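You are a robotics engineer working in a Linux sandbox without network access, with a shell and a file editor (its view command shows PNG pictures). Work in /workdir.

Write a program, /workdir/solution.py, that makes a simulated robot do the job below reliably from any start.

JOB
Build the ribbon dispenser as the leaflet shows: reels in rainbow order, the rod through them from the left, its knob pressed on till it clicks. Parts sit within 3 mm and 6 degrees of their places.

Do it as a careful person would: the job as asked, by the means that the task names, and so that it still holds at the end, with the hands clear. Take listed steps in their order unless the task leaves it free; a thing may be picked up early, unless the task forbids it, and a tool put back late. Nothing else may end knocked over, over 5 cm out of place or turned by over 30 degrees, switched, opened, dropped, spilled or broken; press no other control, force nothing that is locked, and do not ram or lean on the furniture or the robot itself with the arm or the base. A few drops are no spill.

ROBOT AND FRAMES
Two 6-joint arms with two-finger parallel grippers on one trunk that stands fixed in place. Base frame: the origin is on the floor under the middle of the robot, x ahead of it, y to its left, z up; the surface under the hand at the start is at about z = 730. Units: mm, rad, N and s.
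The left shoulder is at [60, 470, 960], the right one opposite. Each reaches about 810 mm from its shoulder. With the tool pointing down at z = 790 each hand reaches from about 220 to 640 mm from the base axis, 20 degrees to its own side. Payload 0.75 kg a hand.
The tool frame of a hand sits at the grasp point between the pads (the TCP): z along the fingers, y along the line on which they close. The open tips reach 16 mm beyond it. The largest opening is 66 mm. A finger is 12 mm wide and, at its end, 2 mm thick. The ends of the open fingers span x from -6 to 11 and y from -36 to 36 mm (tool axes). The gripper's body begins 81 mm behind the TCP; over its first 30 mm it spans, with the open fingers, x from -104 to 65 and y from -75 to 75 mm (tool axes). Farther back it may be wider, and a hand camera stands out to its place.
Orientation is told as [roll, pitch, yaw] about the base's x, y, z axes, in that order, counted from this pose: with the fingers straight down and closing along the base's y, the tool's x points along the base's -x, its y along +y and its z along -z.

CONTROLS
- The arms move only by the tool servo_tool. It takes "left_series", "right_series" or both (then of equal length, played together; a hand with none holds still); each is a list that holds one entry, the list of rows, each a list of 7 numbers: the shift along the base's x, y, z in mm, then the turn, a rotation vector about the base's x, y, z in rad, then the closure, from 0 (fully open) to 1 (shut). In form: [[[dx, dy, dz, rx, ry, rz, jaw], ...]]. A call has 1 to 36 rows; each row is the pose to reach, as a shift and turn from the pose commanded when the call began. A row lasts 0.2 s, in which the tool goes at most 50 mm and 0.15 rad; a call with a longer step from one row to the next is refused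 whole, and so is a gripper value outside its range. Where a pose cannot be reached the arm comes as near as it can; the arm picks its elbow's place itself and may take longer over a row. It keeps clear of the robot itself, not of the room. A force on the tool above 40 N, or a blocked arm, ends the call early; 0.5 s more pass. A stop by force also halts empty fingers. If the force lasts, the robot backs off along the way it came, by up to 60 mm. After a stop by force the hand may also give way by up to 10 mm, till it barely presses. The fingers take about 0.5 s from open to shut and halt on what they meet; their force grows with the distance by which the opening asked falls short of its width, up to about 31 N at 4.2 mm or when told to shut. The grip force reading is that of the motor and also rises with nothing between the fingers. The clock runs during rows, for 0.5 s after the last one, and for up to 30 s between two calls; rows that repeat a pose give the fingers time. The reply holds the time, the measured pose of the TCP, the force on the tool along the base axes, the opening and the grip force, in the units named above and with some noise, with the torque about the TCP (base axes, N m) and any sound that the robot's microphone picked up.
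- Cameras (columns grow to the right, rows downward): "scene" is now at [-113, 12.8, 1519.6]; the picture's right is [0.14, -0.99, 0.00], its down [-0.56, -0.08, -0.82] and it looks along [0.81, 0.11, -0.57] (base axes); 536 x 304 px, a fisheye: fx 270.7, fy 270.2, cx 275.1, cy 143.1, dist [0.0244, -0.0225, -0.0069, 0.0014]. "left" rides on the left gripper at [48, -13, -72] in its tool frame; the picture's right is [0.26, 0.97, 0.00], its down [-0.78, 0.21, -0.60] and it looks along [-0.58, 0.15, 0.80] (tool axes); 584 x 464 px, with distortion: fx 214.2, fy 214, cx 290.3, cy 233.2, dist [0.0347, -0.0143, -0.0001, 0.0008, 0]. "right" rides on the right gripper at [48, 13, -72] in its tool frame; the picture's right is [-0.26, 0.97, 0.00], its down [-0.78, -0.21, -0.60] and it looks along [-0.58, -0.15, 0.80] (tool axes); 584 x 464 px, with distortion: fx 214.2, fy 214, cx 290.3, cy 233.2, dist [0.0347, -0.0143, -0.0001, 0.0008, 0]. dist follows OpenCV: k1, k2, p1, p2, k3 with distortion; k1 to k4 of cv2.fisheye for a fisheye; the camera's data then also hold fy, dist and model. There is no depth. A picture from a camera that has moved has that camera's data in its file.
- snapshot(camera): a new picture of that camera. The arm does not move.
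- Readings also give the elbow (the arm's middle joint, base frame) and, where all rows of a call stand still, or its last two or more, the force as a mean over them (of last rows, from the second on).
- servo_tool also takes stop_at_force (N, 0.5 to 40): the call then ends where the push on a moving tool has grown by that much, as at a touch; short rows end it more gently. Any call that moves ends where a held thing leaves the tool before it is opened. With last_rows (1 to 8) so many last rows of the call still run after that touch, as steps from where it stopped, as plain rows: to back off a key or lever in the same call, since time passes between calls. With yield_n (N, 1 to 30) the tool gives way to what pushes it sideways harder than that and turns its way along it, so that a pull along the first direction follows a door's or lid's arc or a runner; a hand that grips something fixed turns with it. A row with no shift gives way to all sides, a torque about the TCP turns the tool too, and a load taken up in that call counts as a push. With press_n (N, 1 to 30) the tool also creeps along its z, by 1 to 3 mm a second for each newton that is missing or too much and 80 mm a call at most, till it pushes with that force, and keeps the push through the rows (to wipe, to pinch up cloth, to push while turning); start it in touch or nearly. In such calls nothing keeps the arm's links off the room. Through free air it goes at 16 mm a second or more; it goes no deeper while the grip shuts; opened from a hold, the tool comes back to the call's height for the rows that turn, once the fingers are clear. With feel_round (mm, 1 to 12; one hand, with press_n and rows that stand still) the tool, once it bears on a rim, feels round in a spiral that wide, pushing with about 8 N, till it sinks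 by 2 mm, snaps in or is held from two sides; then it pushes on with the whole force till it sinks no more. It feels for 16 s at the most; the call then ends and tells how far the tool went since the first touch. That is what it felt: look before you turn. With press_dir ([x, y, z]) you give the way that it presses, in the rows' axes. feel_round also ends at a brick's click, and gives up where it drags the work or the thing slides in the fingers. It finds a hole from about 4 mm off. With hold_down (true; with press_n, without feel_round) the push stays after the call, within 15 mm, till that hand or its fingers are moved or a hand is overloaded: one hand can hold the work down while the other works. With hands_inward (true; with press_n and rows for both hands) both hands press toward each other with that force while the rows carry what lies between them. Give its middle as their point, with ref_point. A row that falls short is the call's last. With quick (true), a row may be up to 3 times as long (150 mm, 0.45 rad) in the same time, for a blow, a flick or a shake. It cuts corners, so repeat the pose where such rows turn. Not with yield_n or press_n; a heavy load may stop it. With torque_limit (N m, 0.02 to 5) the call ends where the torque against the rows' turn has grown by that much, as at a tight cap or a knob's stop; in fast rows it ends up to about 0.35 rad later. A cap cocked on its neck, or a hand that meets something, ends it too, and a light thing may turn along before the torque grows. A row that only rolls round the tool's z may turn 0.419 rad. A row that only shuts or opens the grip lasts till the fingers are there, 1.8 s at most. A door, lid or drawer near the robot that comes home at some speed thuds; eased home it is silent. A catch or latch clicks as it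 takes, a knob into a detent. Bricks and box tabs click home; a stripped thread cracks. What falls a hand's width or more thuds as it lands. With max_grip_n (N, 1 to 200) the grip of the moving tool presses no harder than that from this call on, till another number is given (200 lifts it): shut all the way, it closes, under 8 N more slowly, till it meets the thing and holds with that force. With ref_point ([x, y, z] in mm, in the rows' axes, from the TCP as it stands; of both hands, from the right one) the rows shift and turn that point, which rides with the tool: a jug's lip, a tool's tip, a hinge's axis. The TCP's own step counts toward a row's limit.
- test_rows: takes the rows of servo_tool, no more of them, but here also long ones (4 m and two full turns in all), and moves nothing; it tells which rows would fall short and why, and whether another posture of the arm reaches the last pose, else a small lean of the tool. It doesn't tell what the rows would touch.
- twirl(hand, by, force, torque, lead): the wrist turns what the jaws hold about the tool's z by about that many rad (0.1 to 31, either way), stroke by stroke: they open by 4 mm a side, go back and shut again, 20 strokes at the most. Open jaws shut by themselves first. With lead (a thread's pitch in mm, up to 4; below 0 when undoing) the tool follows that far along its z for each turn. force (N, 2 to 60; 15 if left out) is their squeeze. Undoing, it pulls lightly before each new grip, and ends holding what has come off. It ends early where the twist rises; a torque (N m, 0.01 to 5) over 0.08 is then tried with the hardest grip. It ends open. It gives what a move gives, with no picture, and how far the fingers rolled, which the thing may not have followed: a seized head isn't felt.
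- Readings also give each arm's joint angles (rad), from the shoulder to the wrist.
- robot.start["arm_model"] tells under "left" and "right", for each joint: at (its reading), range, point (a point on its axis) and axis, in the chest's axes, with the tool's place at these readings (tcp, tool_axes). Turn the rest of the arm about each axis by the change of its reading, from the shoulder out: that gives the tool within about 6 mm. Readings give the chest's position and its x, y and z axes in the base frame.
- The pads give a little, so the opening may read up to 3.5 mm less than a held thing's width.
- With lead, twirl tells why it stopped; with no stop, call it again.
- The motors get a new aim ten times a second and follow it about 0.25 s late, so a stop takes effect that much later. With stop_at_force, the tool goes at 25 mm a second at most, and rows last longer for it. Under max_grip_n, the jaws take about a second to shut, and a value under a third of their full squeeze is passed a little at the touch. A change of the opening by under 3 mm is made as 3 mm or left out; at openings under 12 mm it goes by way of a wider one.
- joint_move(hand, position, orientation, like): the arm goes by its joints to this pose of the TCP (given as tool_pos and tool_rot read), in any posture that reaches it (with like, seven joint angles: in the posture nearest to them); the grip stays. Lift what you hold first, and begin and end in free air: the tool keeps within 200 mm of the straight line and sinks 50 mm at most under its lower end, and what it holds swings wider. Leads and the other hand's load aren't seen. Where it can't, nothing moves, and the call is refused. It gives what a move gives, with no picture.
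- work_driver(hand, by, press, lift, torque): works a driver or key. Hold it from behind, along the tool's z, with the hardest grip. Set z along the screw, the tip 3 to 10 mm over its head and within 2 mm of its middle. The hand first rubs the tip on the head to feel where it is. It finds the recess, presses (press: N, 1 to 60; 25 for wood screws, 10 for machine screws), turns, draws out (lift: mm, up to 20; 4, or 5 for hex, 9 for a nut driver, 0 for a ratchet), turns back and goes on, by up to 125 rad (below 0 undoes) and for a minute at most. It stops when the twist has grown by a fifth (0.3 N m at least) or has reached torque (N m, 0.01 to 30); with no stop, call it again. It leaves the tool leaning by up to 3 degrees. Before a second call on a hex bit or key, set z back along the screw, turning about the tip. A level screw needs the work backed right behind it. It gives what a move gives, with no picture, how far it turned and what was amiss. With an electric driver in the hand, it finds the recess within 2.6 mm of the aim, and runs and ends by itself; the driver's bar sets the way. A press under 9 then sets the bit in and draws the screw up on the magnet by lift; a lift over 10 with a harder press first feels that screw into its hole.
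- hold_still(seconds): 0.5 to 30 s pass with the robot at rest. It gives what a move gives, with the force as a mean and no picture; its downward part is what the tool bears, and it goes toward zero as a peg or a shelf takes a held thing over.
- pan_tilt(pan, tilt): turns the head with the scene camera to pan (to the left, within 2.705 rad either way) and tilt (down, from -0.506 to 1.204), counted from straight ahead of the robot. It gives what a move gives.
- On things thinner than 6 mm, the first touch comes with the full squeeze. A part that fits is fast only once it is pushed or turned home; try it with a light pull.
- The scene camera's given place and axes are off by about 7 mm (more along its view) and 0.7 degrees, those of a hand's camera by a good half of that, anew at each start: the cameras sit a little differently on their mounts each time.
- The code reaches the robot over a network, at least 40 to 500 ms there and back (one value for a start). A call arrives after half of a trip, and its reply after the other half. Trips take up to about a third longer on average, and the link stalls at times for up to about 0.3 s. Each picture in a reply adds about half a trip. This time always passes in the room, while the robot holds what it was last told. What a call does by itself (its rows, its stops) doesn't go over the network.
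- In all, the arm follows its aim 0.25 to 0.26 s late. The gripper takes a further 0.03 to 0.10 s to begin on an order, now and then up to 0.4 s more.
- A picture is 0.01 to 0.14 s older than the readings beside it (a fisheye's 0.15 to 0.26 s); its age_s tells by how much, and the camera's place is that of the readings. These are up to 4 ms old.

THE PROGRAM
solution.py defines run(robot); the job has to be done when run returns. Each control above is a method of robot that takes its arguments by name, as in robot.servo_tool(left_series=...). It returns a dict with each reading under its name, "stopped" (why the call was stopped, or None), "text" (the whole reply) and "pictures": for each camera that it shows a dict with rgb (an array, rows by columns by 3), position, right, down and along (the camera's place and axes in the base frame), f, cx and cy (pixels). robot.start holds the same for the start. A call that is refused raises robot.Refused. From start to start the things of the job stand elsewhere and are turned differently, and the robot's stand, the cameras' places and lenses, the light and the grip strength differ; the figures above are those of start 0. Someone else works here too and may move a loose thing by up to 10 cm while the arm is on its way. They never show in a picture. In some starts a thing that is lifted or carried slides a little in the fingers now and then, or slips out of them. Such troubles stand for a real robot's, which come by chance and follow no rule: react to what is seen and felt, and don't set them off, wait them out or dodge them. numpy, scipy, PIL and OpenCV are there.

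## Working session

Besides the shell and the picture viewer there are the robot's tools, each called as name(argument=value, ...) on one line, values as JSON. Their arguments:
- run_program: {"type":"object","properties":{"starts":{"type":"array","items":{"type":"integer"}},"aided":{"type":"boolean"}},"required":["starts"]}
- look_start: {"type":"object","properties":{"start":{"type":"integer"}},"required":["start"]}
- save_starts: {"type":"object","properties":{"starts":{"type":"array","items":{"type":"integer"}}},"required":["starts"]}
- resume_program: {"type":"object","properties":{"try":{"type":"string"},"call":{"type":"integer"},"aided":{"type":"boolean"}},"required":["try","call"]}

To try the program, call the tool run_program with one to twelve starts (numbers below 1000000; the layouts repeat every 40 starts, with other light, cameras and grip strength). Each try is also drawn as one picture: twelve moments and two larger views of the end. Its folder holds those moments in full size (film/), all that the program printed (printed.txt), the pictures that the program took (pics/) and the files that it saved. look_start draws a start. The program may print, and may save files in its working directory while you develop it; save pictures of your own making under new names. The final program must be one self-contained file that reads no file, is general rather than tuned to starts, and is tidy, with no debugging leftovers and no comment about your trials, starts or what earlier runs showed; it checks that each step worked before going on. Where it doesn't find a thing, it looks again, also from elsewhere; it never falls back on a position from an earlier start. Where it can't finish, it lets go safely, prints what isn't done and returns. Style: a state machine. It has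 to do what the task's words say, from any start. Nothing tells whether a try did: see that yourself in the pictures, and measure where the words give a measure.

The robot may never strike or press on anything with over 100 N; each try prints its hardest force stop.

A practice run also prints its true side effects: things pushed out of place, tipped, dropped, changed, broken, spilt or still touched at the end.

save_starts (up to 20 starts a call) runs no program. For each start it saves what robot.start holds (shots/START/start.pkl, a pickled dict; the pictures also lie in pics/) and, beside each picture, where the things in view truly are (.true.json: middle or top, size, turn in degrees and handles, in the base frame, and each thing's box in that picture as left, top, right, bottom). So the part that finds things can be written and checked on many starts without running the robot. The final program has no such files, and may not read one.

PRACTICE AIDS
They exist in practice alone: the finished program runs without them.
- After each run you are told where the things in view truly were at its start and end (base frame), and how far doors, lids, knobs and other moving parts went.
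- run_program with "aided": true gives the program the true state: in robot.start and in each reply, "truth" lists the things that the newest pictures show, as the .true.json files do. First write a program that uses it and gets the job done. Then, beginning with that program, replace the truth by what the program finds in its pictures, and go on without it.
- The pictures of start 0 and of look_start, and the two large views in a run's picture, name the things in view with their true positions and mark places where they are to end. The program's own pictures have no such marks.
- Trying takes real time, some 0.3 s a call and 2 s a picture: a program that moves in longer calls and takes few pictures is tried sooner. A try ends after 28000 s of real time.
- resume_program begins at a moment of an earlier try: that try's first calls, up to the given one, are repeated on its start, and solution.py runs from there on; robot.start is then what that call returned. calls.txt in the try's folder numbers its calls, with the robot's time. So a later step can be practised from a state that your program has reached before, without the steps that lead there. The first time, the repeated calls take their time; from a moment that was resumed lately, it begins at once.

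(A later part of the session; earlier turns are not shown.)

```bash
cd /workdir; ls; wc -l src/*; cat src/h_job.py
```

```text
dev
pics
runs
shots
solution.py
src
src_029
src_034
src_035
start0
v
    98 src/a_geometry.py
   183 src/b_model.py
   295 src/c_vision.py
   170 src/d_search.py
   344 src/e_arm.py
   212 src/f_parts.py
   272 src/g_bench.py
   526 src/h_job.py
  2100 total


# ---------------------------------------------------------------- the job

SURVEY_VIEWS = ((0.0, 0.6, 270), (1.3, 0.6, 210), (0.0, 1.0, 240), (-1.2, 0.5, 200), (-2.2, 0.35, 190), (0.3, 0.25, 200))
HEAD_POSES = ((0.0, 0.75), (0.3, 0.65), (-0.3, 0.65), (0.0, 1.0))
FRONT = np.array([-110.0, 0, 0])
REGRASP_COST = 1.5
MOST_SETBACKS, MOST_MISSES = 10, 3
KNOB_FORCES, STEADY_FORCE = (6, 11, 16, 21, 25, 29, 33, 37, 41), 16
CHEEK_SEAT = BASE_TOP - TAB_DEPTH


def camera_toward_robot(tool):
    """A preference for poses whose camera sees the work from the front."""
    return 0.5 * (1 + tool[0, 0])


def camera_at_left(tool):
    return 0.5 * (1 - tool[1, 0])


def offsets_round(step, way):
    """Shifts to try across a way: none at first, then a ring of them."""
    first = unit(np.cross(way, X))
    angles = np.array([0, 3, 1.5, 4.5, 0.75, 3.75, 2.25, 5.25]) * np.pi / 3
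    ring = step * (np.outer(np.cos(angles), first) + np.outer(np.sin(angles), np.cross(way, first)))
    return np.vstack([np.zeros((2, 3)), ring])


class Task:
    """A line of the leaflet: a part, its place on the base, and the state that puts it there."""

    def __init__(self, part, place, state, arms, grasps=None, **manner):
        self.part, self.place, self.state, self.arms = part, pose(place), state, arms
        self.grasps, self.manner = grasps or part.kind.grasps, {"preference": camera_toward_robot, **manner}
        self.done, self.setbacks, self.takes = False, 0, 0


class Job:
    """The state machine: each state does one thing, checks it, and returns the next state."""

    def __init__(self, robot):
        self.robot = robot
        self.bench = Bench(robot)
        self.head_poses = list(HEAD_POSES)
        self.scene = robot.start["pictures"]["scene"]
        self.tasks, self.inspected, self.misses = [], True, 0
        self.task = self.part = self.plan = self.arm = self.delivery = self.clear = None

    def run(self, state=None):
        state = state or self.find_kit
        while state:
            state = self.step(state)

    def step(self, state):
        try:
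            return state()
        except (Interrupted, self.robot.Refused, np.linalg.LinAlgError) as trouble:
            print(trouble)
            if state == self.finish:
                return self.report
            if self.task is None:
                return self.turn_head
            self.task.setbacks += 1
            return self.recover if self.task.setbacks <= 2 * MOST_SETBACKS else self.finish

    # ------------------------------------------------------------ getting to know the table

    def find_kit(self):
        board, match = find_board(View(self.scene), self.bench.resting())
        if match < 0.45:
            return self.turn_head
        for arm in self.bench.arms:
            arm.place_board(board)
        return self.survey

    def turn_head(self):
        if not self.head_poses:
            print("the kit is not to be made out")
            return self.finish
        pan, tilt = self.head_poses.pop(0)
        self.robot.pan_tilt(pan=pan, tilt=tilt)
        self.robot.hold_still(seconds=0.5)
        self.scene = self.robot.snapshot(camera="scene")["pictures"]["scene"]
        return self.find_kit

    def survey(self):
        """Calibrates each arm with views of the kit, in which it also tells the reels apart and looks for the rail."""
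        bench, views = self.bench, []
        for arm in (bench.right, bench.left):
            target = np.clip(carry(arm.root, (400, -arm.side * 290, 0)), (-70, -220, 0), (30, 260, 0))
            seen = []
            for heading, tilt, distance in SURVEY_VIEWS:
                bench.travel(arm, bench.viewpoint(arm, target, distance, -arm.side * heading, tilt))
                seen += [view for view in [bench.look(arm)] if view.located]
            if len(seen) < 3:
                raise Interrupted(f"the {arm.name} camera does not make out the kit")
            views += seen
        bench.refine_base(views)
        bench.sort_reels(views)
        if not bench.spot(bench.rail, views):
            bench.search(bench.rail, FRONT)
        self.tasks = self.leaflet()
        return self.choose

    def leaflet(self):
        bench = self.bench
        cheeks = [Task(cheek, (0, side * CHEEK_Y, CHEEK_SEAT), self.seat_cheek, bench.arms, FACE_GRASPS)
                  for cheek, side in zip(bench.cheeks, SIGNS)]
        reels = [Task(reel, (0, (2.5 - i) * POCKET_PITCH, REEL_REST), self.lay_reel, bench.arms, heights=(0, 2, 4, 6, 8))
                 for i, reel in enumerate(bench.reels)]
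        return cheeks + reels + [
            Task(bench.rod, (0, ROD_END, ROD_HEIGHT), self.thread_rod, [bench.left], preference=camera_at_left,
                 lead=np.outer(np.linspace(0, SHAFT_LENGTH + 13, 4), Y)),
            Task(bench.knob, (0, -ROD_END, ROD_HEIGHT), self.offer_knob, [bench.right], END_GRASPS, preference=None),
            Task(bench.rail, (0, 0, CHEEK_SEAT + CHEEK_TOP + 5), self.fit_rail, bench.arms)]

    def choose(self):
        """Picks the leaflet's next line. The work so far is inspected before each new kind of part, and at the end."""
        task = next((task for task in self.tasks if not task.done), None)
        if not self.inspected and (task is None or task.part.kind is not self.part.kind):
            return self.inspect
        if task is None or max(task.setbacks, task.takes) > MOST_SETBACKS:
            return self.finish
        self.task, self.part = task, task.part
        return self.find if self.part.pose is None or task.setbacks else self.prepare

    def inspect(self):
        """Measures the parts that were placed. One that is off is done again, unless a later one locks it in."""
        bench = self.bench
        ends = (-85, 0, 85) if bench.right in bench.working else (85, 0, -85)
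        views = list(bench.views([((0, y, 55), 170, 0, 0.5) for y in ends]))
        bench.refine_base(views)
        locked = [part for holder, parts in ((bench.rod, bench.cheeks + bench.reels), (bench.knob, [bench.rod]))
                  if holder.pose is not None and bench.on_axis(holder, holder.pose) for part in parts]
        for task in self.tasks:
            if task.done and not self.seen_in_place(task, views) and task.part not in locked:
                task.done = False
                task.setbacks += 1
        self.inspected = True
        return self.choose

    def in_place(self, task):
        shift, angle = misfit(task.part, task.part.pose, self.bench.base @ task.place)
        return shift <= 2.5 and angle <= 5 and (task.part is not self.bench.knob or self.clicked())

    def seen_in_place(self, task, views):
        part = task.part
        part.pose = pose((self.bench.base @ task.place)[:3, 3], part.pose[:3, :3])
        there = self.bench.refit(part, views, (1.5, 1.5, 1.5), (2, 2, 2)) and self.in_place(task)
        if not there:
            print(f"the {part.name} is not seen to sit as it should")
        return there

    # ------------------------------------------------------------ fetching a part

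    def find(self):
        """Searches for the part, beginning where it was last seen."""
        part = self.part
        likely = [frame for frame in [part.pose, self.bench.base @ self.task.place, *part.stands] if frame is not None]
        if self.bench.search(part, FRONT if part.pose is None else part.middle(), likely):
            return self.prepare
        print(f"the {part.name} is nowhere to be seen")
        return self.finish

    def stations(self, places):
        obstacles = self.bench.obstacles(self.part)
        return [Station(self.part, place, obstacles, self.task.manner["preference"]) for place in places]

    def target(self):
        return Station(self.part, self.bench.base @ self.task.place, self.bench.obstacles(self.part), **self.task.manner)

    def route(self, source, rests):
        """The first carry on the cheapest way to the part's place, straight or by a rest, and the state that ends it."""
        task, target = self.task, self.target()
        plan, delivery = plan_carry(source, target, task.arms, task.grasps), task.state
        bound = plan.cost - REGRASP_COST
        for rest in rests if bound > 1 else []:
            second = plan_carry(rest, target, task.arms, task.grasps, bound)
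            first = plan_carry(source, rest, self.bench.arms, self.part.kind.grasps, bound - second.cost)
            if first.arm is not None:
                plan, delivery, bound = first, self.set_down, first.cost + second.cost - 0.3
        return plan, delivery

    def prepare(self):
        """Plans the next carry. A part that lies awkwardly is first laid down in a handier way."""
        bench, task, part = self.bench, self.task, self.part
        task.done = self.in_place(task)
        if task.done:
            return self.choose
        source, = self.stations([part.pose])
        rests = self.stations([] if bench.on_axis(part, part.pose) else bench.free_places(part))
        self.plan, self.delivery = self.route(source, rests)
        for rest in self.stations(bench.turned_places(part, part.pose) if self.plan.arm is None else []):
            first = plan_carry(source, rest, bench.arms, part.kind.grasps)
            if first.arm is not None and self.route(rest, rests)[0].arm is not None:
                self.plan, self.delivery = first, self.set_down
                break
        if self.plan.arm is None:
            raise Interrupted(f"no grasp is found for the {part.name}")
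        self.arm, self.inspected, self.misses = self.plan.arm, False, 0
        task.takes += 1
        return self.take

    def take(self):
        """Shuts a hand on the part, after seeing it from above and again between the fingers."""
        bench, arm, part, grasp = self.bench, self.arm, self.part, self.plan.grasp
        part.pose, arm.opening = self.plan.start, grasp.opening
        bench.travel(arm, part.pose @ grasp.pose @ pose(-50 * Z))
        if not bench.unmoved(part, bench.look(arm)):
            raise Interrupted(f"the {part.name} is not where it was")
        bench.reach(arm, part.pose @ grasp.pose, 1.5)
        if not bench.refit(part, [bench.look(arm)], (1, 1, 0.3)):
            raise Interrupted(f"the {part.name} is not between the fingers")
        arm.set_opening(0)
        if not -2.8 < arm.width - grasp.width < 1.5:
            raise Interrupted(f"the fingers missed the {part.name}")
        bench.note_grip(part, grasp, bench.look(arm, free=False))
        if bench.on_axis(part, part.pose):
            self.clear = shifted(arm.load(), 20 * arm.side * Y)
            return self.push_rod if part is bench.rod else self.centre_rod if self.clicked() else self.withdraw
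        self.clear = shifted(arm.load(), 35 * Z)
        arm.move(arm.holding(self.clear), pace=8, free=False)
        return self.review_grip

    def review_grip(self):
        """Keeps to the plan if the part sits in the fingers as it was meant to; else finds where it can still go."""
        bench, arm, part = self.bench, self.arm, self.part
        seen = bench.watch_grip(bench.look(arm))
        giving_up = not seen or self.misses >= MOST_MISSES or self.task.setbacks > MOST_SETBACKS
        if giving_up or self.plan.upset_by(part.grip):
            choices = [(self.task.state, self.target())] * (self.delivery != self.set_down and not giving_up)
            places = bench.free_places(part) + bench.turned_places(part, arm.load())
            grip = inverse(part.grip)
            for self.delivery, station in choices + [(self.set_down, rest) for rest in self.stations(places)]:
                end = station.best(station.options(arm, grip), grip, part.grasp)[1]
                if end is not None:
                    self.plan.end, self.plan.grip = end, part.grip
                    break
            else:
                print(f"no place is found to set the {part.name} down")
                return self.finish
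        return self.delivery

    def approach(self, offset):
        """Carries the part to an offset from its end pose and looks again at it and the base; gives that pose."""
        bench, arm, base = self.bench, self.arm, self.bench.base
        self.clear = shifted(self.plan.end, offset)
        bench.travel(arm, arm.holding(self.clear))
        view = bench.look(arm)
        if self.delivery != self.set_down:
            bench.refine_base([view])
            self.plan.end = bench.base @ inverse(base) @ self.plan.end
        self.confirm_grip(view)
        return self.plan.end

    def confirm_grip(self, view):
        seen = self.bench.watch_grip(view) or self.delivery == self.set_down
        if not seen or self.plan.upset_by(self.part.grip):
            raise Interrupted(f"the {self.part.name} has slid in the fingers")

    def release(self):
        bench, arm, part = self.bench, self.arm, self.part
        bench.unload()
        part.pose, part.grip, arm.held = self.plan.end, None, None
        arm.set_opening(part.grasp.opening)
        arm.move(arm.tool() @ pose(-50 * Z), pace=8, free=False)
        return self.check

    def check(self):
        """Sees whether the part has stayed where it was left."""
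        bench, task, part = self.bench, self.task, self.part
        views = [bench.look(self.arm)]
        if self.delivery == self.set_down:
            if not bench.refit(part, views, (1.5, 1.5, 1.5), (2, 2, 2)):
                raise Interrupted(f"the {part.name} is not where it was set down")
            return self.choose
        task.done = self.seen_in_place(task, views)
        if not task.done:
            raise Interrupted(f"the {part.name} has to be done again")
        return self.choose

    # ------------------------------------------------------------ putting each kind of part in its place

    def set_down(self):
        arm, end = self.arm, self.approach(25 * Z)
        self.bench.reach(arm, arm.holding(shifted(end, 4 * Z)), 1.5)
        self.bench.seen_load(arm)
        arm.press(end[:3, 3], (arm.holding(end), -Z, 4))
        return self.release

    def seat_cheek(self):
        """Dips a corner of the tab into the slot, slides it against two walls, and rights the cheek going down."""
        bench, arm, end = self.bench, self.arm, self.approach(30 * Z)
        sides = np.array([1, np.sign(end[1, 3]), 1])
        top = shifted(end, TAB_DEPTH * Z)
        corner = top[:3, 3] - sides * (18, 5, 0)

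        def stage(shift, inward, backward, force=(0, 0, 0), rows=0):
            leaning = turned_about(top, corner, np.radians([inward * sides[1], -backward, 0]))
            return arm.holding(shifted(leaning, sides * shift)), sides * force, rows

        arm.move(stage((3, 2, 5), 6, 6)[0], pace=5)
        bench.seen_load(arm)
        bench.reach(arm, stage((3, 2, 2.5), 6, 6)[0], 1.2, 4)
        arm.press(corner, stage((3, 2, -1), 6, 6, (0, 0, -1.5), 3), stage((3, -1, -1.5), 6, 6, (0, -3, -1.5), 5),
                  stage((3, 0, -3), 4, 6, (0, -1, -1), 3), stage((-1, 0, -3), 1, 6, (-1.5, 0, -1), 5),
                  stage((-1, 0, -6), 0, 3, (-1.5, 0, -2), 3), stage((0, 0, -TAB_DEPTH), 0, 0, (0, 0, -3), 5))
        if bench.seen_load(arm, free=False)[2, 3] > end[2, 3] + 2.5:
            raise Interrupted("the cheek has not gone into its slot")
        return self.release

    def lay_reel(self):
        bench, arm, end = self.bench, self.arm, self.approach(32 * Z)
        bench.reach(arm, arm.holding(pose(np.r_[end[:2, 3], REEL_REST + 16.5], end[:3, :3])), 1.0, 6)
        arm.move(arm.holding(end), pace=4, free=False)
        if bench.seen_load(arm, free=False)[2, 3] > max(end[2, 3], REEL_REST + 5) + 3:
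            raise Interrupted(f"the {self.part.name} has not gone into its pocket")
        return self.release

    def threaded(self, depth, beside=0.0):
        """The rod through the left bore, aimed at or beside the right one, its tip so far past the left cheek's face."""
        far, near = (carry(cheek.pose, BORE_HEIGHT * Z) for cheek in self.bench.cheeks)
        axis, axes = unit(near - far - beside), self.plan.end[:3, :3]
        return pose(near + (SHAFT_LENGTH + 5 - depth) * axis, turn(np.cross(axes[:, 1], axis)) @ axes)

    def depth(self):
        return self.threaded(0)[1, 3] - self.arm.load()[1, 3]

    def thread_rod(self):
        self.approach((SHAFT_LENGTH + 13) * Y)
        return self.push_rod

    def enter(self, aim, mouths, depth, in_sight=True):
        """Tries poses at an opening's mouth in turn, till a light push takes the held part in to a depth."""
        for mouth in mouths:
            for _ in range(4):
                short, beside = aim.go(shifted(mouth, -9 * aim.way), shifted(mouth, -3.5 * aim.way))
                if beside < 0.8:
                    break
            more = np.clip(short, 0, 4)
            if aim.go(shifted(mouth, (depth + more) * aim.way))[0] - more < 3:
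                return
            aim.go(shifted(mouth, -9 * aim.way))
            view = self.bench.look(self.arm, free=in_sight)
            if in_sight:
                self.confirm_grip(view)
        raise Interrupted(f"the {self.part.name} does not go in")

    def push_rod(self):
        """Finds the left bore with the tip, pushes the rod through the reels, and finds the right bore."""
        aim = Aim(self.arm, -Y, -SHAFT_LENGTH * Y)
        home = SHAFT_LENGTH + CHEEK_Y + 5.6 - ROD_END
        if self.depth() < 6:
            self.enter(aim, [shifted(self.threaded(0), shift) for shift in offsets_round(1.5, Y)], 10)
        for depth in np.linspace(25, 2 * CHEEK_Y - 15, 8):
            if depth > self.depth() and aim.go(self.threaded(depth))[0] > 6:
                raise Interrupted("the rod has met a reel")
        if self.depth() < 2 * CHEEK_Y + 6:
            self.enter(aim, [self.threaded(2 * CHEEK_Y, shift) for shift in offsets_round(2.2, Y)], 10, in_sight=False)
        for _ in range(3):
            more = home - self.depth()
            if abs(more) > 0.7 and aim.go(self.threaded(home + np.clip(more / 4, -2, 2)))[0] > 6:
                raise Interrupted("the rod has not gone through the right cheek")
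        return self.release

    def measure_rod(self, view):
        """Fits the rod as it lies in the bores; tells whether it is seen."""
        rod = self.bench.rod
        rod.pose = self.threaded(self.threaded(0)[1, 3] - rod.pose[1, 3])
        return self.bench.refit(rod, [view], (0.7, 2, 0.5), (0.2, 0.2, 0.3))

    def offer_knob(self):
        self.approach((0, -30, 28))
        return self.back_rod

    def back_rod(self):
        """Sets the left hand's shut fingertips behind the rod's head, where that is to end."""
        bench, arm, rod = self.bench, self.bench.left, self.bench.rod
        station = Station(rod, pose(carry(bench.base, (0, ROD_END, ROD_HEIGHT))), bench.obstacles(rod))
        plan = plan_carry(station, station, [arm], BACKING_POSES)
        if plan.arm is None:
            raise Interrupted("the rod's head cannot be reached")
        home, arm.opening = plan.end @ plan.grasp.pose, 0
        bench.travel(arm, shifted(home, 25 * Y))
        if not self.measure_rod(bench.look(arm)):
            raise Interrupted("the rod's head is not where it was")
        proud = max(rod.pose[1, 3] - plan.end[1, 3], 0)
        bench.reach(arm, shifted(home, (5 + proud) * Y), 1.0, 6)
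        bench.look(arm)
        bench.reach(arm, home, 0.8, 3)
        rod.pose = shifted(rod.pose, -proud * Y)
        return self.set_knob

    def set_knob(self):
        """Feels the knob onto the rod's tip."""
        bench, arm, axes = self.bench, self.arm, self.plan.end[:3, :3]
        self.clear = pose(carry(bench.rod.pose, -(SHAFT_LENGTH + 15) * Y), axes)
        bench.left.heard = bench.right.heard = ""
        bench.reach(arm, arm.holding(self.clear), 1.5, 6)
        view = bench.look(arm)
        self.confirm_grip(view)
        self.measure_rod(view)
        tip = pose(carry(bench.rod.pose, -SHAFT_LENGTH * Y), axes)
        self.enter(Aim(arm, Y, np.zeros(3)), [shifted(tip, shift) for shift in offsets_round(1.5, Y)], 8)
        return self.press_knob

    def press_knob(self):
        """Both hands push along the rod, harder each time, till the knob clicks.

        What the arms cannot keep up is given as a short push on top of a steady one."""
        bench = self.bench
        homes = {arm: arm.tool() for arm in bench.arms}
        for force in KNOB_FORCES:
            given = {arm: (arm.tool() - home)[1, 3] for arm, home in homes.items()}
            if self.clicked() or given[bench.right] - given[bench.left] > 9:
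                break
            steady = min(force, STEADY_FORCE)
            stages = ((steady, 4), (force, 1), (force, 1), (steady, 1))
            with contextlib.suppress(Halted):
                drive({arm: arm.pressing(arm.tool()[:3, 3], [
                    (shifted(home, given[arm] * Y), push * np.array([0, -arm.side, -0.08]), rows) for push, rows in stages])
                    for arm, home in homes.items()})
        bench.unload()
        if not self.clicked():
            raise Interrupted("the knob has not clicked")
        return self.centre_rod

    def clicked(self):
        return any(sound in arm.heard for sound in ("snap", "click") for arm in self.bench.arms)

    def centre_rod(self):
        """Takes the left hand away and, by the knob, shifts the rod to the middle of its play."""
        bench, arm = self.bench, self.arm
        if bench.left in bench.working:
            bench.left.move(shifted(bench.left.tool(), 20 * Y), pace=6, free=False)
            bench.park(bench.left)
        bench.seen_load(arm, free=False)
        start = arm.tool()
        for _ in range(4):
            more = self.plan.end[1, 3] - arm.load()[1, 3]
            if abs(more) > 0.7:
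                arm.move(shifted(start, ((arm.tool() - start)[1, 3] + more) * Y), pace=3, free=False)
                bench.unload()
        bench.rod.pose = shifted(bench.rod.pose, (arm.load()[1, 3] + 2 * ROD_END - bench.rod.pose[1, 3]) * Y)
        return self.release

    def fit_rail(self):
        """Lowers the rail onto the pegs, one end a little ahead of the other, and presses it level."""
        bench, arm = self.bench, self.arm
        end = self.approach(25 * Z)
        bench.reach(arm, arm.holding(shifted(end, 18 * Z)), 1.5, 6)
        view = bench.look(arm)
        bench.watch_grip(view)
        for cheek in bench.cheeks:
            bench.refit(cheek, [view], (0.3, 0.3, 0.1), (0.3, 0.2, 0.2))
        first, second = sorted((carry(cheek.pose, PEG_TIP * Z) for cheek in bench.cheeks),
                               key=lambda peg: -peg @ arm.tool()[:3, 0])
        way = unit((second - first) * [1, 1, 0])
        axes = turn(np.cross(end[:3, 1] * np.sign(end[:3, 1] @ way), way)) @ end[:3, :3]
        beside = offsets_round(1.0, Z)[self.task.setbacks % 10]

        def over(share, height):
            """The tilted rail with its lower hole so high over the first peg, and shifted by a share toward the second."""
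            middle = first + CHEEK_Y * way + share * (second - first - 2 * CHEEK_Y * way) * [1, 1, 0] + beside
            return pose(middle + (7 + height) * Z, turn(2 / CHEEK_Y * np.cross(way, Z)) @ axes)

        aim = Aim(arm, -Z, CHEEK_Y * Y, -CHEEK_Y * Y)
        for _ in range(5):
            if aim.go(over(0.3, 10), over(0.3, 4))[1] < 0.7:
                break
        aim.go(over(0.3, -1), over(0.7, -3), over(0.7, -8))
        arm.press(end[:3, 3], (arm.holding(pose(np.r_[over(0.5, 0)[:2, 3], end[2, 3]], axes)), -3 * Z, 5))
        shift, angle = misfit(bench.rail, bench.seen_load(arm, free=False), end)
        if shift > 2.5 or angle > 2:
            raise Interrupted("the rail has not gone onto both pegs")
        return self.release

    # ------------------------------------------------------------ trouble, and the end

    def recover(self):
        """Backs the empty hands out, and goes on according to whether the part is still held."""
        bench = self.bench
        for arm in bench.working:
            if arm.held is not None and not arm.grips():
                arm.held.pose, arm.held.grip, arm.held = arm.load(), None, None
        bench.unload()
        for arm in bench.working:
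            if arm.held is None and bench.room(arm, arm.angles) < 20:
                if arm.opening > 0 or arm is self.arm:
                    arm.set_opening(max(arm.opening, min(arm.width + 14, FULL_OPENING)))
                arm.move(arm.tool() @ pose(-40 * Z), pace=8, free=False)
        if self.part.grip is not None:
            return self.centre_rod if self.part is bench.knob and self.clicked() else self.withdraw
        return self.choose if self.task.done or self.task.setbacks > MOST_SETBACKS else self.find

    def withdraw(self):
        """Draws the held part back the way it went in."""
        bench, arm, part = self.bench, self.arm, self.part
        self.misses += 1
        if part is bench.rod and bench.on_axis(part, arm.load()):
            aim = Aim(arm, Y, -SHAFT_LENGTH * Y)
            for depth in np.linspace(self.depth(), -16, int(self.depth() / 20) + 3)[1:]:
                aim.go(self.threaded(depth))
        else:
            arm.move(arm.holding(self.clear), pace=6, free=False)
        return self.review_grip

    def finish(self):
        """Lets go of what is still held and puts the hands away."""
        for arm in list(self.bench.working):
            if arm.held is not None:
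                arm.held.grip, arm.held = None, None
                arm.set_opening(min(arm.width + 14, FULL_OPENING))
                arm.move(arm.tool() @ pose(-40 * Z), pace=8, free=False)
            self.bench.park(arm)
        return self.report

    def report(self):
        missing = [task.part.name for task in self.tasks if not task.done] if self.tasks else ["the whole dispenser"]
        print("not done: " + ", ".join(missing) if missing else "the dispenser is built")


def run(robot):
    Job(robot).run()
```

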